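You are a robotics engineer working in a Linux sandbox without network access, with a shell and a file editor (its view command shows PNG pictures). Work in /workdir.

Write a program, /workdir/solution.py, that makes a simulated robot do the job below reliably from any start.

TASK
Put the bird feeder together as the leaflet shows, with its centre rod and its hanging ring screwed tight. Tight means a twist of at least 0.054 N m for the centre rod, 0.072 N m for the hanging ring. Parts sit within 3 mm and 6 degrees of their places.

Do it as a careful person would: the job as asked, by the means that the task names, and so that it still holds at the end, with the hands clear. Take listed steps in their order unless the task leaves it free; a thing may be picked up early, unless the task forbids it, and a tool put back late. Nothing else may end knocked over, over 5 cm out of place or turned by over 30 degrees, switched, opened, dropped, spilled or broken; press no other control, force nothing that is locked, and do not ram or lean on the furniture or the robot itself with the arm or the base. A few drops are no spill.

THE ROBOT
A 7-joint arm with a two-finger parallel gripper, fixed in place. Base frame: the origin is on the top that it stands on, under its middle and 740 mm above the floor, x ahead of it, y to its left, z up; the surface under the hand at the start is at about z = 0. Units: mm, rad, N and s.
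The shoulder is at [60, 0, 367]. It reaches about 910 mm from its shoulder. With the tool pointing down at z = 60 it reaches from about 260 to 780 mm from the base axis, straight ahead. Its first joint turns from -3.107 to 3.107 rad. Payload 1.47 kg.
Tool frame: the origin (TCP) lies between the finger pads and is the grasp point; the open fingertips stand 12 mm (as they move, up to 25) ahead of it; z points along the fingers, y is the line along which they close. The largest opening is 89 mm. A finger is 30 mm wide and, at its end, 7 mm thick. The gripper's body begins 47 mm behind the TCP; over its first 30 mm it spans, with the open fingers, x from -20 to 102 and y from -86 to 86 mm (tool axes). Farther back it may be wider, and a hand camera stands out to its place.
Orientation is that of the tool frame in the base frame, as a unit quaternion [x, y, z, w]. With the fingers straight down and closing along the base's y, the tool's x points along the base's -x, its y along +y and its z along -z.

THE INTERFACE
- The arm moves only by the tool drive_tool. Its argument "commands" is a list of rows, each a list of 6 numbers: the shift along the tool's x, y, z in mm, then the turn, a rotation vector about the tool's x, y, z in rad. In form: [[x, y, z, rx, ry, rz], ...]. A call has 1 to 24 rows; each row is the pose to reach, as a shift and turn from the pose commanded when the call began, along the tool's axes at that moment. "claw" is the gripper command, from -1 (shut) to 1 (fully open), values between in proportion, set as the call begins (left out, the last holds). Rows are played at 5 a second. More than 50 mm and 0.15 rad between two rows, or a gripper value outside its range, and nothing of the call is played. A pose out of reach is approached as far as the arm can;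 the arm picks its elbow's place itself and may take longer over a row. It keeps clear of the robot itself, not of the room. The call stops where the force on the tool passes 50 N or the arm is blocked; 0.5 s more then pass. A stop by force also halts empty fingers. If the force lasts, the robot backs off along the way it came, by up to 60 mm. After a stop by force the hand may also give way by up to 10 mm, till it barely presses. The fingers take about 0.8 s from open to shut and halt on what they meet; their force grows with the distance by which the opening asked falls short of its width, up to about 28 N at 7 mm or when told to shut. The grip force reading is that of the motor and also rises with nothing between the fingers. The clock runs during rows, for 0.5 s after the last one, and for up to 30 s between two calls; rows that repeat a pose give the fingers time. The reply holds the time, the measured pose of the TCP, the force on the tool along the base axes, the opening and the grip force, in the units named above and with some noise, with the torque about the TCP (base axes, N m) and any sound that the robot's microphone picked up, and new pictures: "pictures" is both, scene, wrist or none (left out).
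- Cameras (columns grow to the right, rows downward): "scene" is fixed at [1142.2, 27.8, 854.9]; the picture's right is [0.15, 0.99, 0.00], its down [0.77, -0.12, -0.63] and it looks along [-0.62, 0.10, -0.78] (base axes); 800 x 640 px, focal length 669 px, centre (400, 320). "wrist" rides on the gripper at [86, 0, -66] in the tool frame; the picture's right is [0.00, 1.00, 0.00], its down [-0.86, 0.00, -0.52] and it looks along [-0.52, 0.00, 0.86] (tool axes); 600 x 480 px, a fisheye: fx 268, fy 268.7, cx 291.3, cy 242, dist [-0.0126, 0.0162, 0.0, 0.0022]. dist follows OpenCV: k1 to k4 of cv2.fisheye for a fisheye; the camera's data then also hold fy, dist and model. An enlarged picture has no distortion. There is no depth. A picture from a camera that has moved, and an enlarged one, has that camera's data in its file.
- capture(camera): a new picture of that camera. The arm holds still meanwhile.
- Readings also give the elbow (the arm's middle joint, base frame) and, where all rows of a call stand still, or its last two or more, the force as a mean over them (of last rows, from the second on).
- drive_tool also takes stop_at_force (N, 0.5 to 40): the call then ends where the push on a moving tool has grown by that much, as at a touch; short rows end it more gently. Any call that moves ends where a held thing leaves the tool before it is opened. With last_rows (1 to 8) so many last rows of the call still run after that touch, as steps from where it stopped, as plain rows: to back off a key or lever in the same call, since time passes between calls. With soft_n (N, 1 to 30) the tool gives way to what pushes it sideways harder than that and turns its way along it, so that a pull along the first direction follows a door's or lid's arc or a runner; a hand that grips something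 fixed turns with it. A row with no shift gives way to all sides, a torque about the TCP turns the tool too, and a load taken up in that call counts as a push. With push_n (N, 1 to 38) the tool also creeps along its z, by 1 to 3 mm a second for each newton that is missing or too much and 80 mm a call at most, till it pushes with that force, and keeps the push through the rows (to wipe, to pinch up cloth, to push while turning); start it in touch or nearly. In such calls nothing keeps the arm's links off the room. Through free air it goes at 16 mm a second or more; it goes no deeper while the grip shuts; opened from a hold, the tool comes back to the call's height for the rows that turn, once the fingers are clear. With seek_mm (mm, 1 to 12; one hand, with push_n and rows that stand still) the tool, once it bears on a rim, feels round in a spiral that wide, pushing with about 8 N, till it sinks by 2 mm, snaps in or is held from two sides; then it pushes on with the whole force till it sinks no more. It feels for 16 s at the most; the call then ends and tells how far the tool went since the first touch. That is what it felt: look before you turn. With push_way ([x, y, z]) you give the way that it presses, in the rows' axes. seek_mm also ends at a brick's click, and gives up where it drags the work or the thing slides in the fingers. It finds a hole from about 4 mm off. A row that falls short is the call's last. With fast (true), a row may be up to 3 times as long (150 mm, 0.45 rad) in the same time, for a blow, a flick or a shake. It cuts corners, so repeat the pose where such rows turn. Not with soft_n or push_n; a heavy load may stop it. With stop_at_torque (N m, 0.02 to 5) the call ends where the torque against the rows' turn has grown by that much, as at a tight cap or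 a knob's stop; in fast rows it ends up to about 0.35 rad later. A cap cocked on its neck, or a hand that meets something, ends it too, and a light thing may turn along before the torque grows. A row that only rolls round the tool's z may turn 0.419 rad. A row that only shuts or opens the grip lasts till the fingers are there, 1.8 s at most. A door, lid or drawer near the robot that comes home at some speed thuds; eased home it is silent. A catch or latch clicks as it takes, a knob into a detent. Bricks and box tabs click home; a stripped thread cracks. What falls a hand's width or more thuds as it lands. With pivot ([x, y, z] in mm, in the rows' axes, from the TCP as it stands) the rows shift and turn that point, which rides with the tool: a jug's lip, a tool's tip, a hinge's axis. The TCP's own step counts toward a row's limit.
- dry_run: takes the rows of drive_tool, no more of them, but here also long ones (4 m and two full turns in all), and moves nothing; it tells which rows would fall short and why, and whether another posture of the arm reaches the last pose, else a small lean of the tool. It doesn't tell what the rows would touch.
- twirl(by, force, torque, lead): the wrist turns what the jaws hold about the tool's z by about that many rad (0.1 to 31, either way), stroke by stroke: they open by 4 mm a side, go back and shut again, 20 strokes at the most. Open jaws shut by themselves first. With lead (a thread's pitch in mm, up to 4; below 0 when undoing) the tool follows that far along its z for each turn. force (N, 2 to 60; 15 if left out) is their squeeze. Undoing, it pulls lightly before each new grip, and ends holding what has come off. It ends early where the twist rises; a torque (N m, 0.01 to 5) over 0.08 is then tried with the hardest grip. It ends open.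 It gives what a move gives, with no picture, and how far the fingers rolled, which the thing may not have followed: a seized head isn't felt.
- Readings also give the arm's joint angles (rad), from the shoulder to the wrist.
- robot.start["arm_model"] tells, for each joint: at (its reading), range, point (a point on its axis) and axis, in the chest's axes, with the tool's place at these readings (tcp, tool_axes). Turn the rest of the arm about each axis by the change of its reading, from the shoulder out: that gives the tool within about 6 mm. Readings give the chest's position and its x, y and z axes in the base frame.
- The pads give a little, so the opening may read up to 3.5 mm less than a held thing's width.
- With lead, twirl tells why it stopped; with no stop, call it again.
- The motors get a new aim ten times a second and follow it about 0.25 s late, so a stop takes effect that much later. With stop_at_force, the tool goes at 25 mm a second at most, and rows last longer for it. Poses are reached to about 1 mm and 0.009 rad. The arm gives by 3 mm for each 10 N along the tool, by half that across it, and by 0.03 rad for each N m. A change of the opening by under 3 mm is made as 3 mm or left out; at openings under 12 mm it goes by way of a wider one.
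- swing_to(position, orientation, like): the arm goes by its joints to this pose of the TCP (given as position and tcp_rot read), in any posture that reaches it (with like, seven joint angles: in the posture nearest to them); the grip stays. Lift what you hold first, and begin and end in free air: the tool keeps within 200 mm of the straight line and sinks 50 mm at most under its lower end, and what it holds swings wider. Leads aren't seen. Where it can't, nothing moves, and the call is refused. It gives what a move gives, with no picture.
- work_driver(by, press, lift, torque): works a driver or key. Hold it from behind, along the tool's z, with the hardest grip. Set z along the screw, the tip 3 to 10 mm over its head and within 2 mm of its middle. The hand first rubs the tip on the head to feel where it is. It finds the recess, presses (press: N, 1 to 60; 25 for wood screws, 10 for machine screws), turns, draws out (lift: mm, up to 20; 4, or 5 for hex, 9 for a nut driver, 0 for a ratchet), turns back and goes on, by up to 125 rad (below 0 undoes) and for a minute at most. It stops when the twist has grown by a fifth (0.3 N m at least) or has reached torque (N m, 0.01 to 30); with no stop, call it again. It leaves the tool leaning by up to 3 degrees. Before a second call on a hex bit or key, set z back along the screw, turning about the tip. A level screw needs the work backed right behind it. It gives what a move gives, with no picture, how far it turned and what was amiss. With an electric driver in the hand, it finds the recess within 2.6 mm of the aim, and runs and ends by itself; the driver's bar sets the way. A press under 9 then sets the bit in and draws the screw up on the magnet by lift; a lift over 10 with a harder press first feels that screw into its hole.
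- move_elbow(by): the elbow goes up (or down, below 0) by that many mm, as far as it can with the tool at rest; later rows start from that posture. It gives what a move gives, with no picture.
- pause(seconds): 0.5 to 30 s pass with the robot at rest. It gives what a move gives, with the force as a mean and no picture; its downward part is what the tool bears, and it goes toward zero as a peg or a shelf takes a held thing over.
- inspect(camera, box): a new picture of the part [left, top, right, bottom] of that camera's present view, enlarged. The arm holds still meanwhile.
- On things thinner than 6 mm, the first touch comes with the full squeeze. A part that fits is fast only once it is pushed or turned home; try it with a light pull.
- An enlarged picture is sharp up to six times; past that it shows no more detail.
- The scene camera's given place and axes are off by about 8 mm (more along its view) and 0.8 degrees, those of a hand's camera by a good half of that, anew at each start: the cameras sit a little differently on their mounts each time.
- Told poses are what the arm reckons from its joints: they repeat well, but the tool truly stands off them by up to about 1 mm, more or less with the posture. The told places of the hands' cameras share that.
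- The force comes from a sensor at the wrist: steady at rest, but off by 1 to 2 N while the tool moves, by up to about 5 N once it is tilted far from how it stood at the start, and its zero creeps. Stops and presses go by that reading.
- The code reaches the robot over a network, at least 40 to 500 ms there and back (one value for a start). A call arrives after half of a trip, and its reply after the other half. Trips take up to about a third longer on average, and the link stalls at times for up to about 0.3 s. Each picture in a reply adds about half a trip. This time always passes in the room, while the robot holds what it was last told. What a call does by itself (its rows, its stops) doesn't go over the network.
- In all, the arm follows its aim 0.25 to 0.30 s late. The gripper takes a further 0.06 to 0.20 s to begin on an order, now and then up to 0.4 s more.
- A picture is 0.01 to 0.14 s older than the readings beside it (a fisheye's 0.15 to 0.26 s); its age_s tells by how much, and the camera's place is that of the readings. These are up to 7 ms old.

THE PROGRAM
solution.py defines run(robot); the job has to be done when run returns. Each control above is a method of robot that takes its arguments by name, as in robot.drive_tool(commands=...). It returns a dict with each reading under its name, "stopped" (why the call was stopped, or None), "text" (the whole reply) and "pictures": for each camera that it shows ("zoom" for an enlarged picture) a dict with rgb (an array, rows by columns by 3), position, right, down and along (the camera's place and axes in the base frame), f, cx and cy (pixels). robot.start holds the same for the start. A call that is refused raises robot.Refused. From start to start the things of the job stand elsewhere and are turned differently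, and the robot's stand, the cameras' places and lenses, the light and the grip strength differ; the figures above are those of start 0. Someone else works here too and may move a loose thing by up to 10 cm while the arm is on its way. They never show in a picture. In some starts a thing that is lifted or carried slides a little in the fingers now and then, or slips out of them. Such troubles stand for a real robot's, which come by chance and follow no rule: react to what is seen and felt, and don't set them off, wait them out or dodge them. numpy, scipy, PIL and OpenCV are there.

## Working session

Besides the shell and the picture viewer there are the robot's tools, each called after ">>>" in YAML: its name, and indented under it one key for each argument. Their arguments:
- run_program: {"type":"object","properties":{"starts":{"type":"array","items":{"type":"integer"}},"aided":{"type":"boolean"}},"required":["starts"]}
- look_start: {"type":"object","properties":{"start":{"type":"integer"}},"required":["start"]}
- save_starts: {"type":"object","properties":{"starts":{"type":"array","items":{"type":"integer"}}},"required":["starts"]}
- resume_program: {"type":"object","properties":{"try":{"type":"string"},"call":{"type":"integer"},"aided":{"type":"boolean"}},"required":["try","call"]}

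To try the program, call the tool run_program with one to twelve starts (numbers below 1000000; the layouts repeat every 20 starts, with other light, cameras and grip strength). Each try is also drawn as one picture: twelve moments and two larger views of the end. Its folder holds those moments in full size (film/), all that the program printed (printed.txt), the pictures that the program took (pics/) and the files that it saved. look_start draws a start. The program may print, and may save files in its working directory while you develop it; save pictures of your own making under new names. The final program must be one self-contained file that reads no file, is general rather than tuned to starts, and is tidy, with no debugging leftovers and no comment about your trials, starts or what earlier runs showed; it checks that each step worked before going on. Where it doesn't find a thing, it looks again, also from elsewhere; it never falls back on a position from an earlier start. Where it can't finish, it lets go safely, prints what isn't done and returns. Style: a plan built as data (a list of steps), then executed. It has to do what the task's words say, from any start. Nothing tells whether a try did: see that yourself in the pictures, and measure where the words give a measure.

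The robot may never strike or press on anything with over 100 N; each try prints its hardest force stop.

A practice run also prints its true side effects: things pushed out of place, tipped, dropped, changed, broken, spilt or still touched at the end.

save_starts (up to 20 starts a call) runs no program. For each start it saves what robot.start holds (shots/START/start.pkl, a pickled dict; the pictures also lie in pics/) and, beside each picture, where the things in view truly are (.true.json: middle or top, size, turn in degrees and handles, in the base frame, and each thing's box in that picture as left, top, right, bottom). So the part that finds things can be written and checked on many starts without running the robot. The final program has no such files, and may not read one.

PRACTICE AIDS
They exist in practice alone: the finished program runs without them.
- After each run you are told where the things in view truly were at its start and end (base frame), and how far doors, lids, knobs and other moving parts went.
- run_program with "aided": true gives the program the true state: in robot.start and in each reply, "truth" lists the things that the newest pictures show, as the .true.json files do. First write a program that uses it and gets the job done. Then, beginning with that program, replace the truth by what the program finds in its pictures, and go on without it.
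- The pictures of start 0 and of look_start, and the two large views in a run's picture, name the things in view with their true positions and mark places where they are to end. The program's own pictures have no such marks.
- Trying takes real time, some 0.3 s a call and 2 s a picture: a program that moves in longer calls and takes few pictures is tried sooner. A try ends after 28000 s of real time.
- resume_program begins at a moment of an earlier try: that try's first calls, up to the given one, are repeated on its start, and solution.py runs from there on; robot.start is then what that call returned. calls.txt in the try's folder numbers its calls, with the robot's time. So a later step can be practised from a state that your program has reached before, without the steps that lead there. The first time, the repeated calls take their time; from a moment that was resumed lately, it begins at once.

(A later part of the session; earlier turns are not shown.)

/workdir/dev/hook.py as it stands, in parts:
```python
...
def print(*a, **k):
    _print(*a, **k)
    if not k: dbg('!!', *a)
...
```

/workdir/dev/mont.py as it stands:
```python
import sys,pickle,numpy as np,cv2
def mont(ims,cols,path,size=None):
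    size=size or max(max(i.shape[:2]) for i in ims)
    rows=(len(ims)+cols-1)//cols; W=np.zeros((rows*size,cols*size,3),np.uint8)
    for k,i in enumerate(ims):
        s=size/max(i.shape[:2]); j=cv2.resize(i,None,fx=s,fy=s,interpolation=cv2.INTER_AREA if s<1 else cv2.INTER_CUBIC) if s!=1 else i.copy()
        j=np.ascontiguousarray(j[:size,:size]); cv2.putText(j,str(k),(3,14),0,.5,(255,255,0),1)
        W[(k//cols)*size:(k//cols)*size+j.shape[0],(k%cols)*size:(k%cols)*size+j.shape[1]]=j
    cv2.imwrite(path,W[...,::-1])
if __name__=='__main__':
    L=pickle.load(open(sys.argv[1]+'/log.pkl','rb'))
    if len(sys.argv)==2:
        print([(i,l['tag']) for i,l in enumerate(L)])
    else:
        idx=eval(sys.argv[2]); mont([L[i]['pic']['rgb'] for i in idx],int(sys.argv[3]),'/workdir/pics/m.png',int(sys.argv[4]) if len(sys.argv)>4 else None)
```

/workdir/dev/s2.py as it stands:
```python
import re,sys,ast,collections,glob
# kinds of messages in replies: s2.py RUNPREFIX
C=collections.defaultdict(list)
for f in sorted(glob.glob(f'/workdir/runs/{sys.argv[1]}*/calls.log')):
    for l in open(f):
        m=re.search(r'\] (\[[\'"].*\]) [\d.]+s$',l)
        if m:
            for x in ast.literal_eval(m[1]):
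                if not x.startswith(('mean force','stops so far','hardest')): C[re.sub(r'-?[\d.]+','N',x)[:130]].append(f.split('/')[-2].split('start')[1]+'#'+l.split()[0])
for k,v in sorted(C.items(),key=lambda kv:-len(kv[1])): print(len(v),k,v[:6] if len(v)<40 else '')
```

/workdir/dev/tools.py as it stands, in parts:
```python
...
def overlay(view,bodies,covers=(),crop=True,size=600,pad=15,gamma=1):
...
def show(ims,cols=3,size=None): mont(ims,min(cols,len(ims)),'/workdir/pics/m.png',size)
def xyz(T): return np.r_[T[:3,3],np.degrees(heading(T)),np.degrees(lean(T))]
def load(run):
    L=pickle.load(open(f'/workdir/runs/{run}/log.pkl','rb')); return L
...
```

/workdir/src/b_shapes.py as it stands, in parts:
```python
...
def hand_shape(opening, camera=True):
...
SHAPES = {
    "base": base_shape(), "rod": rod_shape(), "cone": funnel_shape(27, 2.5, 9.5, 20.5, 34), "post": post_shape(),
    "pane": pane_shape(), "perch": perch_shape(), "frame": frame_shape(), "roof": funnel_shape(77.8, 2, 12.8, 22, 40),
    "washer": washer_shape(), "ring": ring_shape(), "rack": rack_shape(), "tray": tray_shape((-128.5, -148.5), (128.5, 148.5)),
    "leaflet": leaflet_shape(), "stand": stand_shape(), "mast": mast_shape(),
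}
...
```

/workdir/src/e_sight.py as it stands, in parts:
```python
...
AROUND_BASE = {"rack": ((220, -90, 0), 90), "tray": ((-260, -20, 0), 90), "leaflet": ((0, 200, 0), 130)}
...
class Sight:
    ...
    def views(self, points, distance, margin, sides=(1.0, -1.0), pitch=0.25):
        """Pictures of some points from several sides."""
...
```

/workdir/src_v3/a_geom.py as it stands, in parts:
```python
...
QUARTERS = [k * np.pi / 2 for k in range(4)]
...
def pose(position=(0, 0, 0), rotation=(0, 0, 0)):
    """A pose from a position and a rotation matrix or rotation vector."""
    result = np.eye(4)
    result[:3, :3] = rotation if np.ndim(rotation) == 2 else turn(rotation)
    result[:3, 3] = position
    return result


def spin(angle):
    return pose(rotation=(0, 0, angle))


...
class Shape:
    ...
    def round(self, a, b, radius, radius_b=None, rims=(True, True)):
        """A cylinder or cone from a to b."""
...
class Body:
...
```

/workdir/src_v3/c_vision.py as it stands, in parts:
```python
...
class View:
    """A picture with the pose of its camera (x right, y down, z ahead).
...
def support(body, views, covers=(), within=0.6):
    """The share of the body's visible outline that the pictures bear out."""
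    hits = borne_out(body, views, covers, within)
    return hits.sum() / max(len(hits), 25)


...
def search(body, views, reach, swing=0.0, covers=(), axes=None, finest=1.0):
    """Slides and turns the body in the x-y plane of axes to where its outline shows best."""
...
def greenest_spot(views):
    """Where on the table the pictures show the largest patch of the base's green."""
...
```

```bash
cd /workdir; sed -n '678,690p' runs/020_start3/calls.log | cut -c1-290; grep -A9 'plan washer' runs/020_start3/dbg.log | cut -c1-140;  sed -n '297,299p' runs/020_start5/calls.log | cut -c1-290
```

```text
678 swing_to {'position': [798.4132907975679, -143.2320042557164, 92.61633837390715]} 0  -> 1324.6 [798.6, -143.2, 92.9] f [0.0, -0.4, -1.4] m [0.02, -0.04, 0.03] gap 41.2 q [-0.18  1.15 -0.02  1.02  0.    0.72  0.06] [] 1.9s
679 drive_tool {} 1 [0. 0. 0. 0. 0. 0.] -> 1325.5 [798.1, -143.2, 92.8] f [0.6, -0.9, -1.0] m [0.09, 0.04, 0.03] gap 41.2 q [-0.18  1.15 -0.02  1.02  0.    0.72  0.06] ['mean force: [0.53, -0.89, -1.03]'] 0.9s
680 inspect {'camera': 'wrist', 'box': [244, 197, 336, 289]} pic 139
681 drive_tool {} 1 [ 0.35  0.32 22.18  0.    0.    0.  ] -> 1326.7 [805.3, -145.2, 74.0] f [1.0, -0.8, -0.1] m [0.08, 0.1, 0.02] gap 41.2 q [-0.18  1.23 -0.02  0.93  0.    0.73  0.06] [] 1.1s
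682 drive_tool {'stop_at_force': 7} 12 [-0.27 -0.   40.34  0.   -0.    0.  ] -> 1329.7 [814.3, -146.9, 32.3] f [0.5, -0.5, -1.2] m [0.05, 0.03, 0.02] gap 41.2 q [-0.18  1.42 -0.02  0.68  0.    0.78  0.06] [] 2.9s
683 drive_tool {'claw': -0.348314606741573} 2 [0. 0. 0. 0. 0. 0.] -> 1331.7 [814.3, -147.2, 32.3] f [0.1, -0.7, -0.7] m [0.07, 0.03, 0.03] gap 29.2 q [-0.18  1.42 -0.01  0.68  0.    0.78  0.05] ['mean force: [0.43, -0.66, -0.99]', 'stopped in row 2: the held thing left the tool; the comman
684 drive_tool {'stop_at_force': 14} 4 [  3.78  -0.16 -14.21   0.    -0.    -0.  ] -> 1333.2 [814.1, -147.3, 46.7] f [0.3, -0.5, -1.3] m [0.06, 0.01, 0.02] gap 30.0 q [-0.18  1.37 -0.01  0.73  0.    0.78  0.05] [] 2.4s
685 swing_to {'position': [573.0456131132627, 109.62058511291269, 222.3249586280221]} 0  -> 1335.7 [572.8, 109.5, 222.0] f [0.2, -1.0, -1.2] m [0.13, -0.02, 0.06] gap 30.0 q [ 0.19  0.17  0.02  2.24  0.01  0.46 -0.03] [] 4.2s
686 drive_tool {} 1 [0. 0. 0. 0. 0. 0.] -> 1336.6 [573.2, 109.6, 222.4] f [0.4, -0.9, -1.2] m [0.12, 0.02, 0.06] gap 30.0 q [ 0.19  0.18  0.02  2.24  0.02  0.47 -0.03] ['mean force: [0.46, -0.93, -1.18]'] 1.3s
687 inspect {'camera': 'wrist', 'box': [219, 218, 366, 366]} pic 140
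688 inspect {'camera': 'wrist', 'box': [177, 121, 407, 351]} pic 141
689 inspect {'camera': 'scene', 'box': [247, 234, 416, 403]} pic 142
690 drive_tool {} 4 [-2.7   0.9  15.85  0.02 -0.03  0.  ] -> 1345.8 [575.0, 109.3, 206.4] f [0.6, -0.9, -1.0] m [0.11, 0.06, 0.04] gap 30.0 q [ 0.18  0.23  0.02  2.21  0.04  0.48 -0.05] [] 6.4s
#676 p138 plan washer final grip 1 [ 813.99 -147.07   32.73  -13.86]
#680 p139 confirm washer 0.86 [ 0.26 -0.41 -0.03  0.  ]
#683 p139 gap 29.2 [ 0.1 -0.7 -0.7]
#688 p141 follow base 0.87 [-0.06 -0.4   0.44  0.08]
#689 p142 side view 0.82 [0.52 0.39 3.98] [2.09 4.73 0.5 ]
#689 p142 load 0.94 [-0.76  0.47  0.25] [-1.02 -0.28 -1.6 ] ['0.93/227', '0.96/56']
#691 p142 lower [0.17 0.29 1.53] [ 0.  -0.5  1.3]
#696 p144 follow base 0.74 [-0.1   0.06  0.38 -0.08]
#696 p144 above washer 0.88 [-0.5  -0.15 -0.5 ] 0.89 0.1
#696 p144 !! == washer call 696 real 2738
297 drive_tool {'stop_at_force': 7} 12 [ 0.06 -0.12 40.03 -0.   -0.   -0.  ] -> 718.6 [670.1, 363.8, 95.1] f [0.2, -0.1, -0.6] m [0.04, -0.01, 0.01] gap 12.8 q [ 0.47  0.93  0.07  1.46  0.11  0.42 -0.38] [] 2.5s
298 drive_tool {'claw': -1.0} 2 [0. 0. 0. 0. 0. 0.] -> 720.3 [670.0, 363.8, 95.1] f [0.2, -0.1, -0.5] m [0.05, 0.0, 0.01] gap 2.8 q [ 0.47  0.93  0.07  1.46  0.11  0.42 -0.38] ['mean force: [0.19, -0.08, -0.57]'] 2.4s
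299 drive_tool {'stop_at_force': 14} 7 [  8.67   0.28 -23.67  -0.    -0.     0.  ] -> 722.5 [670.1, 363.8, 120.3] f [0.1, -0.6, -0.9] m [0.12, -0.03, 0.02] gap 0.0 q [ 0.47  0.88  0.07  1.47  0.1   0.46 -0.38] ['stopped in row 7: the held thing left the tool; the commanded pose is now the 
```

```bash
cd /workdir; ./b end
```

```text
2118 solution.py
```

>>> run_program:
  starts: [10,11,12,13,14,15,16,17,18,19]

```text
start 10: the program ran to its end; ended at 1244 s after 622 calls; force stops 0; side effects: none; picture: runs/022_start10/film.png
truly, at the start (base frame, mm): feeder base middle [558.0, 88.0, 13.0], turned 130.0 degrees; seed cone middle [800.0, 39.0, 21.0], turned 134.0 degrees; grooved post middle [500.0, 326.0, 54.0], turned 134.0 degrees; clear pane middle [229.0, 298.0, 44.0], turned 134.0 degrees; perch middle [324.0, 198.0, 25.0], turned 134.0 degrees; grooved post middle [467.0, 361.0, 54.0], turned 134.0 degrees; clear pane middle [262.0, 330.0, 44.0], turned 134.0 degrees; perch middle [358.0, 231.0, 25.0], turned 134.0 degrees; grooved post middle [433.0, 395.0, 54.0], turned 134.0 degrees; clear pane middle [296.0, 363.0, 44.0], turned 134.0 degrees; perch middle [392.0, 264.0, 25.0], turned 134.0 degrees; grooved post middle [400.0, 430.0, 54.0], turned 134.0 degrees; clear pane middle [330.0, 396.0, 44.0], turned 134.0 degrees; perch middle [449.0, 435.0, 25.0], turned -40.0 degrees; top frame middle [888.0, -60.0, 16.0], turned 134.0 degrees; copper roof middle [713.0, -87.0, 24.0], turned 134.0 degrees
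truly, at the end (base frame, mm): feeder base middle [558.0, 88.0, 13.0], turned 129.0 degrees; grooved post middle [563.0, 144.0, 58.0], turned 130.0 degrees; clear pane middle [589.0, 113.0, 66.0], turned -51.0 degrees; perch middle [622.0, 140.0, 29.0], turned 130.0 degrees; grooved post middle [552.0, 32.0, 58.0], turned 129.0 degrees; perch middle [494.0, 35.0, 29.0], turned -51.0 degrees; grooved post middle [501.0, 94.0, 58.0], turned 129.0 degrees; clear pane middle [583.0, 57.0, 66.0], turned 40.0 degrees; perch middle [610.0, 24.0, 29.0], turned 39.0 degrees; grooved post middle [614.0, 82.0, 58.0], turned 130.0 degrees; clear pane middle [533.0, 119.0, 66.0], turned 39.0 degrees; perch middle [505.0, 152.0, 29.0], turned 39.0 degrees; top frame middle [557.0, 88.0, 112.0], turned -140.0 degrees; copper roof middle [558.0, 88.0, 136.0], turned 150.0 degrees; rain washer middle [557.0, 88.0, 159.0], turned -154.0 degrees; hanging ring middle [558.0, 88.0, 185.0], turned 157.0 degrees
== survey call 26 real 235
== rod 1 call 98 real 503
== cone call 125 real 621
== post 1 call 145 real 679
== post 2 call 165 real 744
== post 3 call 188 real 823
== post 4 call 208 real 902
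== pane 1 call 231 real 1013
== pane 2 call 254 real 1121
== pane 3 call 277 real 1245
== pane 4 call 301 real 1356
== perch 1 call 328 real 1465
== perch 2 call 349 real 1543
== perch 3 call 375 real 1643
== perch 4 call 405 real 1752
frame: the fingers did not close on the part
frame: the part is not where it was seen
== frame call 447 real 1917
== roof call 470 real 1999
washer: the part catches on something
washer: the part slipped out of the fingers
== washer call 522 real 2174
== ring call 611 real 2781
review []
calls 620 pictures 145 real 2808 s cpu 290 s

start 11: the program ran to its end; ended at 1707 s after 498 calls; force stops 0; side effects: none; picture: runs/022_start11/film.png
truly, at the start (base frame, mm): feeder base middle [558.0, 57.0, 13.0], turned 132.0 degrees; seed cone middle [716.0, -44.0, 21.0], turned 135.0 degrees; grooved post middle [431.0, 255.0, 54.0], turned 135.0 degrees; clear pane middle [160.0, 221.0, 44.0], turned 135.0 degrees; perch middle [258.0, 124.0, 25.0], turned 135.0 degrees; grooved post middle [397.0, 289.0, 54.0], turned 135.0 degrees; clear pane middle [194.0, 255.0, 44.0], turned 135.0 degrees; perch middle [181.0, 140.0, 21.0], turned 137.0 degrees; grooved post middle [363.0, 323.0, 54.0], turned 135.0 degrees; clear pane middle [227.0, 288.0, 44.0], turned 135.0 degrees; perch middle [325.0, 190.0, 25.0], turned 135.0 degrees; grooved post middle [329.0, 356.0, 54.0], turned 135.0 degrees; clear pane middle [260.0, 321.0, 44.0], turned 135.0 degrees; perch middle [358.0, 224.0, 25.0], turned 135.0 degrees; top frame middle [805.0, -141.0, 16.0], turned 135.0 degrees; copper roof middle [631.0, -171.0, 24.0], turned 135.0 degrees
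truly, at the end (base frame, mm): feeder base middle [558.0, 57.0, 13.0], turned 132.0 degrees; grooved post middle [561.0, 114.0, 58.0], turned 132.0 degrees; clear pane middle [160.0, 221.0, 44.0], turned 135.0 degrees; perch middle [258.0, 124.0, 25.0], turned 135.0 degrees; grooved post middle [555.0, 1.0, 58.0], turned 132.0 degrees; clear pane middle [529.0, 31.0, 66.0], turned -48.0 degrees; perch middle [181.0, 140.0, 21.0], turned 137.0 degrees; grooved post middle [502.0, 60.0, 58.0], turned 132.0 degrees; clear pane middle [585.0, 28.0, 66.0], turned 41.0 degrees; perch middle [324.0, 190.0, 25.0], turned 135.0 degrees; grooved post middle [615.0, 54.0, 58.0], turned 132.0 degrees; clear pane middle [532.0, 87.0, 66.0], turned 42.0 degrees; perch middle [358.0, 223.0, 25.0], turned 135.0 degrees; top frame middle [805.0, -141.0, 16.0], turned 135.0 degrees; copper roof middle [631.0, -171.0, 24.0], turned 135.0 degrees; rain washer middle [849.0, -229.0, 4.0], turned -89.0 degrees
== survey call 26 real 385
== rod 1 call 103 real 651
== cone call 128 real 754
== post 1 call 148 real 821
== post 2 call 168 real 891
== post 3 call 189 real 968
== post 4 call 210 real 1045
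== pane 1 call 239 real 1215
== pane 2 call 262 real 1330
== pane 3 call 285 real 1433
pane 4: the part is not where it was seen
pane 4: the part is not where it was seen
pane 4: the part is not where it was seen
pane 4: the part is not where it was seen
pane 4: the part is not where it was seen
pane 4: the part is not where it was seen
pane 4: the part is not where it was seen
pane 4: the part is not where it was seen
pane 4: the part is not where it was seen
pane 4: the part is not where it was seen
pane 4: the part is not where it was seen
pane 4: the part is not where it was seen
Traceback (most recent call last):
  File "solution.py", line 2090, in run
    (dev_main if 'dev_main' in globals() else _run)(_Robot(robot))
    ~~~~~~~~~~~~~~~~~~~~~~~~~~~~~~~~~~~~~~~~~~~~~~~^^^^^^^^^^^^^^^
  File "solution.py", line 2114, in dev_main
    job.fit(step); _save(job, step.name)
    ~~~~~~~^^^^^^
  File "solution.py", line 2021, in fit
    raise Trouble(f"the {name} could not be fitted")
<run_path>.Trouble: the pane 4 could not be fitted
calls 498 pictures 142 real 3532 s cpu 1248 s

start 12: the program ran to its end; ended at 2012 s after 715 calls; force stops 0; side effects: none; picture: runs/022_start12/film.png
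truly, at the start (base frame, mm): feeder base middle [588.0, 38.0, 13.0], turned 137.0 degrees; seed cone middle [786.0, -38.0, 21.0], turned 129.0 degrees; grooved post middle [502.0, 255.0, 54.0], turned 135.0 degrees; clear pane middle [231.0, 221.0, 44.0], turned 135.0 degrees; perch middle [329.0, 124.0, 25.0], turned 135.0 degrees; grooved post middle [468.0, 289.0, 54.0], turned 135.0 degrees; clear pane middle [264.0, 255.0, 44.0], turned 135.0 degrees; perch middle [362.0, 157.0, 25.0], turned 135.0 degrees; grooved post middle [434.0, 323.0, 54.0], turned 135.0 degrees; clear pane middle [298.0, 288.0, 44.0], turned 135.0 degrees; perch middle [395.0, 190.0, 25.0], turned 135.0 degrees; grooved post middle [400.0, 356.0, 54.0], turned 135.0 degrees; clear pane middle [331.0, 321.0, 44.0], turned 135.0 degrees; perch middle [428.0, 224.0, 25.0], turned 135.0 degrees; top frame middle [865.0, -143.0, 16.0], turned 129.0 degrees; copper roof middle [689.0, -156.0, 24.0], turned 129.0 degrees
truly, at the end (base frame, mm): feeder base middle [586.0, 38.0, 13.0], turned 138.0 degrees; seed cone middle [585.0, 38.0, 25.0], turned 87.0 degrees; grooved post middle [583.0, 94.0, 58.0], turned 138.0 degrees; clear pane middle [613.0, 68.0, 66.0], turned -42.0 degrees; perch middle [642.0, 99.0, 29.0], turned 138.0 degrees; grooved post middle [588.0, -19.0, 58.0], turned 47.0 degrees; perch middle [530.0, -24.0, 29.0], turned -42.0 degrees; clear pane middle [616.0, 12.0, 66.0], turned 48.0 degrees; perch middle [647.0, -18.0, 29.0], turned 48.0 degrees; grooved post middle [642.0, 41.0, 58.0], turned 138.0 degrees; clear pane middle [557.0, 65.0, 66.0], turned 47.0 degrees; perch middle [524.0, 94.0, 29.0], turned -132.0 degrees; top frame middle [586.0, 38.0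, 112.0], turned 47.0 degrees; copper roof middle [586.0, 38.0, 136.0], turned 148.0 degrees; rain washer middle [586.0, 38.0, 159.0], turned -167.0 degrees; hanging ring middle [586.0, 38.0, 185.0], turned -179.0 degrees
== survey call 26 real 328
== rod 1 call 105 real 682
== cone call 131 real 807
== post 1 call 150 real 874
== post 2 call 170 real 952
== post 3 call 192 real 1061
== post 4 call 212 real 1137
== pane 1 call 236 real 1247
== pane 2 call 259 real 1365
pane 3: the part is not where it was seen
== pane 3 call 313 real 1639
pane 4: the part was not found
pane 4: the part was not found
pane 4: the part was not found
pane 4: the part was not found
== pane 4 call 446 real 3017
== perch 1 call 471 real 3100
== perch 2 call 492 real 3165
== perch 3 call 514 real 3230
== perch 4 call 538 real 3307
== frame call 562 real 3416
== roof call 587 real 3502
== washer call 619 real 3616
== ring call 706 real 4253
review []
calls 715 pictures 179 real 4278 s cpu 931 s

start 13: the program ran to its end; ended at 1203 s after 591 calls; force stops 0; side effects: none; picture: runs/022_start13/film.png
truly, at the start (base frame, mm): feeder base middle [412.0, 70.0, 13.0], turned 43.0 degrees; seed cone middle [383.0, -154.0, 21.0], turned 48.0 degrees; grooved post middle [682.0, 133.0, 54.0], turned 48.0 degrees; clear pane middle [636.0, 401.0, 44.0], turned 48.0 degrees; perch middle [543.0, 299.0, 25.0], turned 48.0 degrees; grooved post middle [715.0, 168.0, 54.0], turned 48.0 degrees; clear pane middle [671.0, 370.0, 44.0], turned 48.0 degrees; perch middle [578.0, 268.0, 25.0], turned 48.0 degrees; grooved post middle [747.0, 203.0, 54.0], turned 48.0 degrees; clear pane middle [706.0, 338.0, 44.0], turned 48.0 degrees; perch middle [613.0, 236.0, 25.0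], turned 48.0 degrees; grooved post middle [779.0, 239.0, 54.0], turned 48.0 degrees; clear pane middle [741.0, 307.0, 44.0], turned 48.0 degrees; perch middle [527.0, 321.0, 25.0], turned 47.0 degrees; top frame middle [290.0, -248.0, 16.0], turned 48.0 degrees; copper roof middle [252.0, -75.0, 24.0], turned 48.0 degrees
truly, at the end (base frame, mm): feeder base middle [413.0, 68.0, 13.0], turned 40.0 degrees; seed cone middle [413.0, 68.0, 25.0], turned 89.0 degrees; grooved post middle [418.0, 125.0, 58.0], turned 40.0 degrees; clear pane middle [443.0, 94.0, 66.0], turned -50.0 degrees; perch middle [476.0, 122.0, 29.0], turned -50.0 degrees; grooved post middle [409.0, 12.0, 58.0], turned 40.0 degrees; perch middle [350.0, 14.0, 29.0], turned -50.0 degrees; grooved post middle [357.0, 73.0, 58.0], turned 40.0 degrees; clear pane middle [439.0, 38.0, 66.0], turned 40.0 degrees; perch middle [467.0, 5.0, 29.0], turned 41.0 degrees; grooved post middle [470.0, 64.0, 58.0], turned 130.0 degrees; clear pane middle [387.0, 99.0, 66.0], turned 40.0 degrees; perch middle [359.0, 132.0, 29.0], turned 40.0 degrees; top frame middle [413.0, 68.0, 112.0], turned 130.0 degrees; copper roof middle [414.0, 68.0, 136.0], turned 86.0 degrees; rain washer middle [414.0, 68.0, 159.0], turned 116.0 degrees
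== survey call 26 real 173
== rod 1 call 103 real 469
cone: the part is not where it was seen
== cone call 138 real 596
== post 1 call 157 real 654
== post 2 call 176 real 717
== post 3 call 196 real 795
== post 4 call 217 real 877
== pane 1 call 263 real 1094
== pane 2 call 284 real 1197
== pane 3 call 306 real 1305
== pane 4 call 328 real 1408
== perch 1 call 349 real 1477
== perch 2 call 370 real 1549
== perch 3 call 390 real 1632
== perch 4 call 411 real 1706
== frame call 436 real 1806
== roof call 459 real 1912
== washer call 481 real 1990
== ring call 582 real 2745
review []
calls 591 pictures 144 real 2770 s cpu 246 s

start 14: the program ran to its end; ended at 38 s after 16 calls; force stops 2, the hardest at 320 N; side effects: none; picture: runs/022_start14/film.png
truly, at the start (base frame, mm): feeder base middle [546.0, 98.0, 13.0], turned 135.0 degrees; seed cone middle [802.0, 43.0, 21.0], turned 127.0 degrees; grooved post middle [502.0, 325.0, 54.0], turned 135.0 degrees; clear pane middle [231.0, 292.0, 44.0], turned 135.0 degrees; perch middle [311.0, 280.0, 25.0], turned -137.0 degrees; grooved post middle [468.0, 359.0, 54.0], turned 135.0 degrees; clear pane middle [264.0, 325.0, 44.0], turned 135.0 degrees; perch middle [276.0, 182.0, 21.0], turned 126.0 degrees; grooved post middle [434.0, 393.0, 54.0], turned 135.0 degrees; clear pane middle [298.0, 359.0, 44.0], turned 135.0 degrees; perch middle [484.0, 400.0, 25.0], turned 137.0 degrees; grooved post middle [400.0, 427.0, 54.0], turned 135.0 degrees; clear pane middle [331.0, 392.0, 44.0], turned 135.0 degrees; perch middle [429.0, 294.0, 25.0], turned 135.0 degrees; top frame middle [877.0, -66.0, 16.0], turned 127.0 degrees; copper roof middle [700.0, -72.0, 24.0], turned 127.0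 degrees
truly, at the end (base frame, mm): feeder base middle [546.0, 98.0, 13.0], turned 135.0 degrees; seed cone middle [802.0, 43.0, 21.0], turned 127.0 degrees; grooved post middle [502.0, 325.0, 54.0], turned 135.0 degrees; clear pane middle [231.0, 292.0, 44.0], turned 135.0 degrees; perch middle [311.0, 280.0, 25.0], turned -137.0 degrees; grooved post middle [468.0, 359.0, 54.0], turned 135.0 degrees; clear pane middle [264.0, 325.0, 44.0], turned 135.0 degrees; perch middle [276.0, 182.0, 21.0], turned 126.0 degrees; grooved post middle [434.0, 393.0, 54.0], turned 135.0 degrees; clear pane middle [298.0, 359.0, 44.0], turned 135.0 degrees; perch middle [484.0, 400.0, 25.0], turned 137.0 degrees; grooved post middle [400.0, 427.0, 54.0], turned 135.0 degrees; clear pane middle [331.0, 392.0, 44.0], turned 135.0 degrees; perch middle [429.0, 294.0, 25.0], turned 135.0 degrees; top frame middle [877.0, -66.0, 16.0], turned 127.0 degrees; copper roof middle [700.0, -72.0, 24.0], turned 127.0 degrees
looking round: the feeder base and the trays were not found
looking round: the arm stopped on its way: the force on the tool passed its limit at 320 N (the readings are from after the stop); the commanded pose is now the measured one
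looking round: the arm stopped on its way: the force on the tool passed its limit at 142 N (the readings are from after the stop); the commanded pose is now the measured one
Traceback (most recent call last):
  File "solution.py", line 2090, in run
    (dev_main if 'dev_main' in globals() else _run)(_Robot(robot))
    ~~~~~~~~~~~~~~~~~~~~~~~~~~~~~~~~~~~~~~~~~~~~~~~^^^^^^^^^^^^^^^
  File "solution.py", line 2110, in dev_main
    job.survey(); _STATE['scene_pic'] = _LOG[job.arm.scene.index]['pic']; _save(job, 'survey')
    ~~~~~~~~~~^^
  File "solution.py", line 1997, in survey
    raise Trouble("the things of the job were not found")
<run_path>.Trouble: the things of the job were not found
calls 16 pictures 8 real 70 s cpu 19 s

start 15: the simulator could not run this start; take another

start 16: the program ran to its end; ended at 1230 s after 564 calls; force stops 0; side effects: none; picture: runs/022_start16/film.png
truly, at the start (base frame, mm): feeder base middle [505.0, 18.0, 13.0], turned 151.0 degrees; seed cone middle [730.0, -27.0, 21.0], turned 135.0 degrees; grooved post middle [431.0, 255.0, 54.0], turned 135.0 degrees; clear pane middle [160.0, 221.0, 44.0], turned 135.0 degrees; perch middle [258.0, 124.0, 25.0], turned 135.0 degrees; grooved post middle [397.0, 289.0, 54.0], turned 135.0 degrees; clear pane middle [194.0, 255.0, 44.0], turned 135.0 degrees; perch middle [194.0, 112.0, 21.0], turned -33.0 degrees; grooved post middle [363.0, 323.0, 54.0], turned 135.0 degrees; clear pane middle [227.0, 288.0, 44.0], turned 135.0 degrees; perch middle [325.0, 190.0, 25.0], turned 135.0 degrees; grooved post middle [329.0, 356.0, 54.0], turned 135.0 degrees; clear pane middle [260.0, 321.0, 44.0], turned 135.0 degrees; perch middle [358.0, 224.0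, 25.0], turned 135.0 degrees; top frame middle [821.0, -123.0, 16.0], turned 135.0 degrees; copper roof middle [646.0, -155.0, 24.0], turned 135.0 degrees
truly, at the end (base frame, mm): feeder base middle [506.0, 18.0, 13.0], turned 150.0 degrees; grooved post middle [561.0, 33.0, 58.0], turned 60.0 degrees; perch middle [579.0, -23.0, 29.0], turned 61.0 degrees; grooved post middle [452.0, 3.0, 58.0], turned 61.0 degrees; clear pane middle [472.0, 38.0, 66.0], turned 60.0 degrees; perch middle [434.0, 59.0, 29.0], turned 60.0 degrees; grooved post middle [492.0, 73.0, 58.0], turned 60.0 degrees; clear pane middle [487.0, -17.0, 66.0], turned -30.0 degrees; perch middle [466.0, -54.0, 29.0], turned -29.0 degrees; grooved post middle [521.0, -36.0, 58.0], turned 60.0 degrees; clear pane middle [526.0, 53.0, 66.0], turned -30.0 degrees; perch middle [548.0, 90.0, 29.0], turned 150.0 degrees; top frame middle [507.0, 18.0, 112.0], turned 60.0 degrees; copper roof middle [507.0, 18.0, 136.0], turned 156.0 degrees; rain washer middle [507.0, 18.0, 159.0], turned -78.0 degrees; hanging ring middle [507.0, 18.0, 185.0], turned 14.0 degrees
== survey call 26 real 331
== rod 1 call 100 real 604
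== cone call 125 real 701
== post 1 call 145 real 764
== post 2 call 165 real 838
== post 3 call 184 real 912
== post 4 call 204 real 993
== pane 1 call 235 real 1189
== pane 2 call 258 real 1300
== pane 3 call 281 real 1413
== pane 4 call 310 real 1597
== perch 1 call 332 real 1673
== perch 2 call 353 real 1751
== perch 3 call 379 real 1843
== perch 4 call 399 real 1920
== frame call 422 real 2019
== roof call 446 real 2122
== washer call 466 real 2189
== ring call 555 real 2851
review []
calls 564 pictures 133 real 2879 s cpu 341 s

start 17: the program ran to its end; ended at 1101 s after 570 calls; force stops 0; side effects: none; picture: runs/022_start17/film.png
truly, at the start (base frame, mm): feeder base middle [515.0, 15.0, 13.0], turned -44.0 degrees; seed cone middle [716.0, -44.0, 21.0], turned 135.0 degrees; grooved post middle [435.0, 257.0, 54.0], turned 135.0 degrees; clear pane middle [165.0, 222.0, 44.0], turned 135.0 degrees; perch middle [263.0, 125.0, 25.0], turned 135.0 degrees; grooved post middle [401.0, 291.0, 54.0], turned 135.0 degrees; clear pane middle [198.0, 255.0, 44.0], turned 135.0 degrees; perch middle [296.0, 159.0, 25.0], turned 135.0 degrees; grooved post middle [367.0, 325.0, 54.0], turned 135.0 degrees; clear pane middle [231.0, 289.0, 44.0], turned 135.0 degrees; perch middle [329.0, 192.0, 25.0], turned 135.0 degrees; grooved post middle [333.0, 358.0, 54.0], turned 135.0 degrees; clear pane middle [264.0, 322.0, 44.0], turned 135.0 degrees; perch middle [415.0, 328.0, 25.0], turned 134.0 degrees; top frame middle [805.0, -141.0, 16.0], turned 135.0 degrees; copper roof middle [631.0, -171.0, 24.0], turned 135.0 degrees
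truly, at the end (base frame, mm): feeder base middle [518.0, 15.0, 13.0], turned -44.0 degrees; grooved post middle [517.0, 72.0, 58.0], turned 135.0 degrees; perch middle [576.0, 75.0, 29.0], turned 136.0 degrees; grooved post middle [518.0, -41.0, 58.0], turned 45.0 degrees; perch middle [460.0, -44.0, 29.0], turned -45.0 degrees; clear pane middle [547.0, -12.0, 66.0], turned 46.0 degrees; perch middle [577.0, -42.0, 29.0], turned 46.0 degrees; grooved post middle [574.0, 16.0, 58.0], turned 135.0 degrees; clear pane middle [489.0, 43.0, 66.0], turned 45.0 degrees; perch middle [459.0, 73.0, 29.0], turned -134.0 degrees; top frame middle [518.0, 15.0, 112.0], turned -135.0 degrees; copper roof middle [518.0, 15.0, 136.0], turned 149.0 degrees; rain washer middle [518.0, 15.0, 159.0], turned -176.0 degrees; hanging ring middle [518.0, 16.0, 185.0], turned 175.0 degrees; pane tray middle [295.0, 255.0, 15.0], turned 135.0 degrees; feeder leaflet middle [335.0, -211.0, 133.0], turned 125.0 degrees
== survey call 26 real 321
== rod 1 call 99 real 583
== cone call 125 real 674
== post 1 call 144 real 729
== post 2 call 164 real 798
== post 3 call 186 real 870
== post 4 call 206 real 942
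== pane 1 call 229 real 1041
== pane 2 call 251 real 1130
== pane 3 call 274 real 1249
== pane 4 call 301 real 1365
== perch 1 call 337 real 1482
== perch 2 call 360 real 1564
== perch 3 call 386 real 1658
== perch 4 call 408 real 1735
== frame call 431 real 1840
== roof call 455 real 1925
== washer call 475 real 1995
== ring call 561 real 2581
review []
calls 570 pictures 135 real 2606 s cpu 282 s

start 18: the program ran to its end; ended at 1383 s after 573 calls; force stops 0; side effects: none; picture: runs/022_start18/film.png
truly, at the start (base frame, mm): feeder base middle [581.0, 27.0, 13.0], turned 124.0 degrees; seed cone middle [786.0, -44.0, 21.0], turned 135.0 degrees; grooved post middle [502.0, 255.0, 54.0], turned 135.0 degrees; clear pane middle [231.0, 221.0, 44.0], turned 135.0 degrees; perch middle [329.0, 124.0, 25.0], turned 135.0 degrees; grooved post middle [468.0, 289.0, 54.0], turned 135.0 degrees; clear pane middle [264.0, 255.0, 44.0], turned 135.0 degrees; perch middle [230.0, 152.0, 21.0], turned -56.0 degrees; grooved post middle [434.0, 323.0, 54.0], turned 135.0 degrees; clear pane middle [298.0, 288.0, 44.0], turned 135.0 degrees; perch middle [395.0, 190.0, 25.0], turned 135.0 degrees; grooved post middle [400.0, 356.0, 54.0], turned 135.0 degrees; clear pane middle [331.0, 321.0, 44.0], turned 135.0 degrees; perch middle [428.0, 224.0, 25.0], turned 135.0 degrees; top frame middle [876.0, -141.0, 16.0], turned 135.0 degrees; copper roof middle [701.0, -171.0, 24.0], turned 135.0 degrees
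truly, at the end (base frame, mm): feeder base middle [582.0, 29.0, 13.0], turned 122.0 degrees; grooved post middle [595.0, 84.0, 58.0], turned 122.0 degrees; clear pane middle [617.0, 50.0, 66.0], turned -58.0 degrees; perch middle [511.0, -14.0, 29.0], turned -58.0 degrees; grooved post middle [569.0, -26.0, 58.0], turned 122.0 degrees; perch middle [653.0, 73.0, 29.0], turned -58.0 degrees; grooved post middle [527.0, 42.0, 58.0], turned 122.0 degrees; clear pane middle [603.0, -5.0, 66.0], turned 31.0 degrees; perch middle [626.0, -41.0, 29.0], turned 31.0 degrees; grooved post middle [637.0, 16.0, 58.0], turned 122.0 degrees; clear pane middle [561.0, 63.0, 66.0], turned 32.0 degrees; perch middle [539.0, 100.0, 29.0], turned -148.0 degrees; top frame middle [582.0, 29.0, 112.0], turned -148.0 degrees; copper roof middle [582.0, 29.0, 136.0], turned 146.0 degrees; rain washer middle [582.0, 29.0, 159.0], turned 113.0 degrees; hanging ring middle [582.0, 29.0, 185.0], turned 165.0 degrees
== survey call 26 real 301
== rod 1 call 94 real 588
== cone call 119 real 704
== post 1 call 138 real 779
== post 2 call 158 real 867
== post 3 call 179 real 953
== post 4 call 199 real 1046
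== pane 1 call 222 real 1160
== pane 2 call 245 real 1275
== pane 3 call 268 real 1405
== pane 4 call 293 real 1537
== perch 1 call 322 real 1655
== perch 2 call 343 real 1746
== perch 3 call 385 real 1934
== perch 4 call 408 real 2022
== frame call 431 real 2124
== roof call 454 real 2224
== washer call 474 real 2296
== ring call 564 real 3014
review []
calls 573 pictures 138 real 3041 s cpu 282 s

start 19: the program ran to its end; ended at 1179 s after 621 calls; force stops 0; side effects: none; picture: runs/022_start19/film.png
truly, at the start (base frame, mm): feeder base middle [583.0, 9.0, 13.0], turned -138.0 degrees; seed cone middle [786.0, -44.0, 21.0], turned 135.0 degrees; grooved post middle [502.0, 255.0, 54.0], turned 135.0 degrees; clear pane middle [231.0, 221.0, 44.0], turned 135.0 degrees; perch middle [329.0, 124.0, 25.0], turned 135.0 degrees; grooved post middle [468.0, 289.0, 54.0], turned 135.0 degrees; clear pane middle [264.0, 255.0, 44.0], turned 135.0 degrees; perch middle [362.0, 157.0, 25.0], turned 135.0 degrees; grooved post middle [434.0, 323.0, 54.0], turned 135.0 degrees; clear pane middle [298.0, 288.0, 44.0], turned 135.0 degrees; perch middle [395.0, 190.0, 25.0], turned 135.0 degrees; grooved post middle [400.0, 356.0, 54.0], turned 135.0 degrees; clear pane middle [331.0, 321.0, 44.0], turned 135.0 degrees; perch middle [428.0, 224.0, 25.0], turned 135.0 degrees; top frame middle [876.0, -141.0, 16.0], turned 135.0 degrees; copper roof middle [701.0, -171.0, 24.0], turned 135.0 degrees
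truly, at the end (base frame, mm): feeder base middle [584.0, 9.0, 13.0], turned -138.0 degrees; grooved post middle [588.0, 65.0, 58.0], turned 131.0 degrees; clear pane middle [615.0, 35.0, 66.0], turned -48.0 degrees; perch middle [646.0, 65.0, 29.0], turned 132.0 degrees; perch middle [522.0, -46.0, 29.0], turned -48.0 degrees; grooved post middle [528.0, 13.0, 58.0], turned 132.0 degrees; perch middle [640.0, -53.0, 29.0], turned 42.0 degrees; grooved post middle [641.0, 6.0, 58.0], turned 132.0 degrees; clear pane middle [558.0, 39.0, 66.0], turned 42.0 degrees; perch middle [529.0, 71.0, 29.0], turned -138.0 degrees; top frame middle [585.0, 9.0, 112.0], turned -139.0 degrees; copper roof middle [584.0, 9.0, 136.0], turned 148.0 degrees; rain washer middle [584.0, 9.0, 159.0], turned -174.0 degrees; hanging ring middle [584.0, 9.0, 185.0], turned 174.0 degrees; feeder leaflet middle [389.0, -153.0, 133.0], turned 134.0 degrees; pane tray middle [362.0, 253.0, 15.0], turned 135.0 degrees
== survey call 26 real 118
== rod 1 call 104 real 397
== cone call 132 real 521
== post 1 call 153 real 588
== post 2 call 173 real 655
== post 3 call 195 real 720
== post 4 call 215 real 789
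== pane 1 call 239 real 889
== pane 2 call 262 real 1006
== pane 3 call 285 real 1116
== pane 4 call 309 real 1227
== perch 1 call 335 real 1312
== perch 2 call 356 real 1384
== perch 3 call 380 real 1467
== perch 4 call 419 real 1600
== frame call 442 real 1699
== roof call 471 real 1819
washer: the part slipped out of the fingers
== washer call 523 real 2003
== ring call 610 real 2620
review []
calls 619 pictures 142 real 2646 s cpu 243 s
```

```bash
cd /workdir; cut -c1-330 runs/022_start14/calls.log; cat runs/022_start14/dbg.log | head; python3 dev/s2.py 022
```

```text
1 drive_tool {} 4 [  0.   0. -80.   0.   0.   0.] -> 1.6 [444.9, -77.0, 420.1] f [-0.1, 0.2, 0.0] m [-0.02, -0.02, 0.0] gap 88.8 q [-0.7  -0.33  0.42  2.07  0.14  1.37  2.82] [] 1.4s
2 capture {'camera': 'scene'} pic 1
3 swing_to {'position': [434.6493519902677, 116.94479079938807, 420.1]} 0  -> 6.9 [434.3, 116.4, 420.1] f [0.0, 0.1, 0.1] m [0.0, 0.0, -0.01] gap 88.8 q [ 0.27 -0.3   0.03  2.08  0.    1.36  2.94] [] 4.1s
4 capture {'camera': 'scene'} pic 2
5 swing_to {'position': [360.2665228165647, -252.1173709799574, 420.1]} 0  -> 12.3 [360.0, -252.5, 419.7] f [0.1, 0.2, 0.2] m [-0.02, 0.02, 0.0] gap 88.8 q [-0.7  -0.3   0.    2.08 -0.    1.35  2.95] [] 4.5s
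6 capture {'camera': 'scene'} pic 3
7 drive_tool {} 2 [ 0.04 -0.39  0.04 -0.   -0.    0.  ] -> 16.5 [360.2, -252.0, 419.8] f [0.1, 0.2, 0.3] m [-0.03, 0.02, -0.01] gap 88.8 q [-0.7  -0.3   0.    2.08 -0.    1.35  2.95] [] 3.3s
8 capture {'camera': 'scene'} pic 4
9 drive_tool {} 6 [ 11.1  194.05  -0.13   0.     0.    -0.5 ] -> 21.8 [444.1, -77.0, 419.5] f [0.0, -0.2, 0.2] m [0.03, -0.02, 0.0] gap 88.8 q [-0.47 -0.31  0.23  2.08  0.07  1.36  2.88] [] 4.3s
10 capture {'camera': 'scene'} pic 5
11 swing_to {'position': [202.82099695222524, -364.85825258597305, 419.5]} 0  -> 26.6 [268.4, -331.0, 419.8] f [2.9, 5.8, 2.7] m [-0.59, 0.4, -0.13] gap 88.8 q [-1.04 -0.3   0.04  2.08  0.    1.36  2.94] ['stops so far: 1, the hardest at 320 N', 'stopped: the force on the tool passed its limit at 320 N (the readings are from aft
12 drive_tool {} 2 [ 0.  -0.  -0.2  0.   0.   0. ] -> 27.9 [269.4, -330.9, 420.9] f [2.9, 2.0, 0.8] m [-0.19, 0.22, 0.06] gap 88.8 q [-1.04 -0.3   0.03  2.08  0.01  1.36  2.94] ['stops so far: 1, the hardest at 320 N'] 1.4s
13 capture {'camera': 'scene'} pic 6
14 drive_tool {} 6 [  9.55 194.12  -2.35  -0.01  -0.    -0.49] -> 33.2 [403.4, -190.5, 424.3] f [0.1, 0.1, 0.2] m [-0.01, 0.0, 0.0] gap 88.8 q [-0.81 -0.31  0.25  2.07  0.09  1.37  2.87] ['stops so far: 1, the hardest at 320 N'] 4.5s
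15 capture {'camera': 'scene'} pic 7
16 swing_to {'position': [85.32373632769568, -391.93469522032547, 424.3]} 0  -> 37.9 [269.1, -333.2, 426.5] f [6.6, 8.0, -1.5] m [-0.5, 0.45, -0.08] gap 86.8 q [-1.17 -0.3   0.14  2.07  0.03  1.36  2.93] ['stops so far: 2, the hardest at 320 N', 'stopped: the force on the tool passed its limit at 142 N (the readings are from aft
#6 p3 !! looking round: the feeder base and the trays were not found
#11 p5 !! looking round: the arm stopped on its way: the force on the tool passed its limit at 320 N (the readings are from after the stop); the commanded pose is now the measured one
#16 p7 !! looking round: the arm stopped on its way: the force on the tool passed its limit at 142 N (the readings are from after the stop); the commanded pose is now the measured one
Traceback (most recent call last):
  File "solution.py", line 2090, in run
    (dev_main if 'dev_main' in globals() else _run)(_Robot(robot))
    ~~~~~~~~~~~~~~~~~~~~~~~~~~~~~~~~~~~~~~~~~~~~~~~^^^^^^^^^^^^^^^
  File "solution.py", line 2110, in dev_main
    job.survey(); _STATE['scene_pic'] = _LOG[job.arm.scene.index]['pic']; _save(job, 'survey')
    ~~~~~~~~~~^^
158 stopped in row N: the force on the tool changed by as much as was asked; the commanded pose now lies on the row's line, as far alo 
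11 stopped in row N: the torque grew by the amount asked; the commanded pose is now the measured one ['10#599', '11#92', '12#696', '13#90', '13#570', '16#90']
3 stopped in row N: the held thing left the tool; the commanded pose is now the measured one ['10#477', '10#478', '19#510']
2 stopped: the force on the tool passed its limit at N N (the readings are from after the stop); the commanded pose is now the measu ['14#11', '14#16']
```

View /workdir/runs/022_start14/film.png

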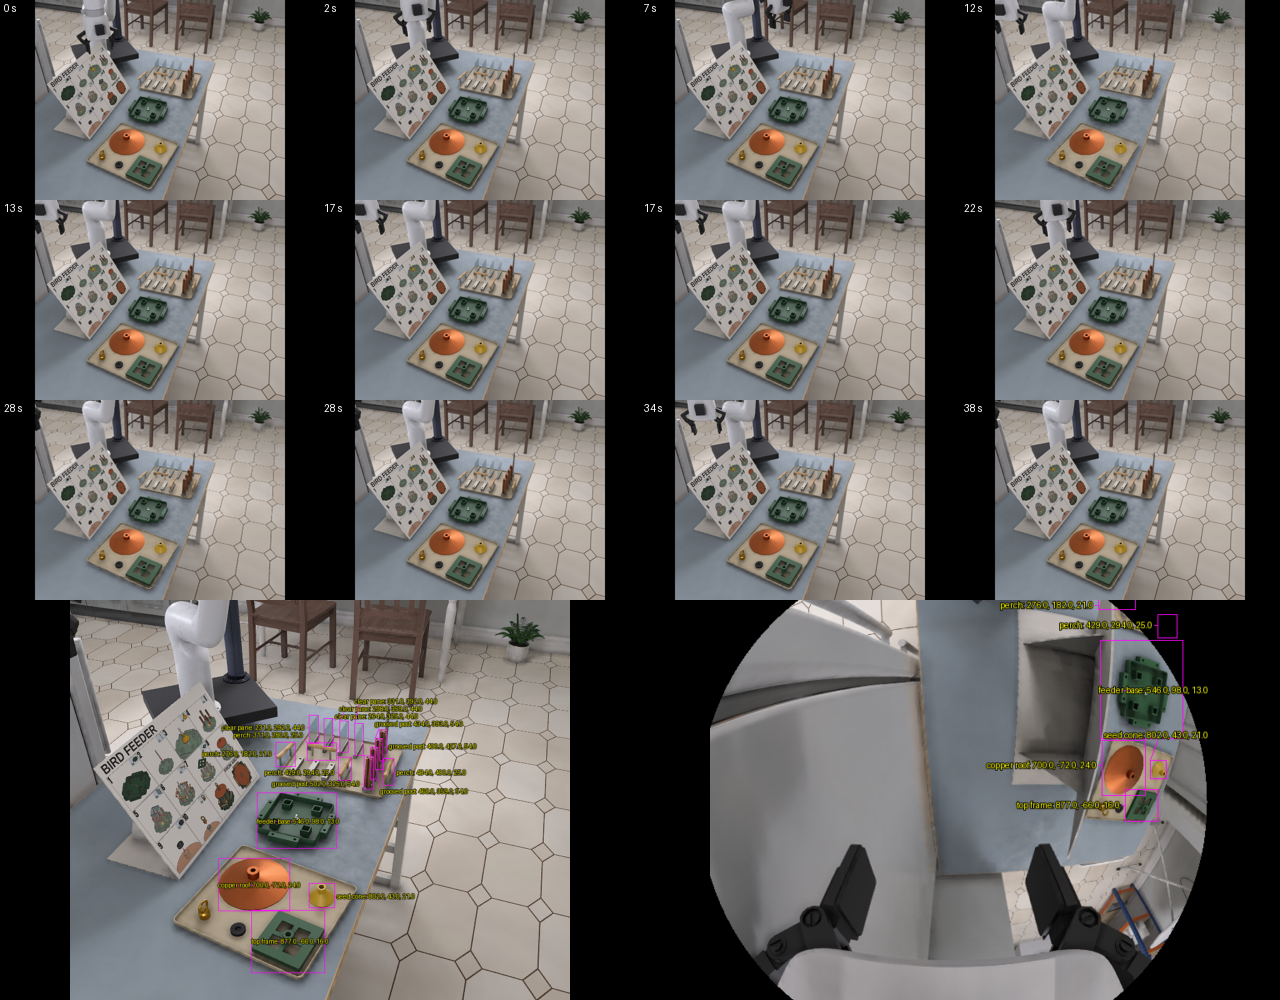

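```bash
cd /workdir/dev; cat > t35.py <<'EOF'
from tools import *
L=load('022_start14'); ims=[]
for i in (1,2,3):
    l=L['views'][i]; views=[View(l['pic'],covers=[Body(hand_shape(89),l['at'])])]
    g=greenest_spot(views)
    base = search(Body(SHAPES["base"], pose(g)), views, 25, np.pi / 4, finest=2)
    guesses = [{name: search(Body(SHAPES[name], base.pose @ spin(side) @ pose(place)), views, reach, 0.25, finest=3) for name, (place, reach) in AROUND_BASE.items()} for side in QUARTERS]
    found = max(guesses, key=lambda guess: sum(support(body, views, within=2) for body in guess.values()))
    print(g,xyz(base.pose),'%.2f'%support(base,views,within=2),{n:(xyz(b.pose)[[0,1,3]].round(),round(support(b,views,within=2),2)) for n,b in found.items()})
    ims.append(overlay(views[0],[base,*found.values()],crop=False,size=800))
show([ims[0],ims[2]],2,800)
EOF
python3 t35.py
```

```text
[508. 144.   0.] [532.16 157.81   0.    40.56   0.  ] 0.47 {'rack': (array([512., 351., 133.]), np.float32(0.78)), 'tray': (array([777., -51., 125.]), np.float32(0.89)), 'leaflet': (array([468., -39., 133.]), np.float32(0.65))}
[508. 144.   0.] [532.16 157.81   0.    40.56   0.  ] 0.45 {'rack': (array([512., 351., 133.]), np.float32(0.79)), 'tray': (array([777., -50., 125.]), np.float32(0.92)), 'leaflet': (array([459., -39., 133.]), np.float32(0.7))}
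[508. 144.   0.] [532.16 157.81   0.    40.56   0.  ] 0.47 {'rack': (array([512., 351., 133.]), np.float32(0.79)), 'tray': (array([777., -51., 125.]), np.float32(0.89)), 'leaflet': (array([468., -39., 133.]), np.float32(0.66))}
```

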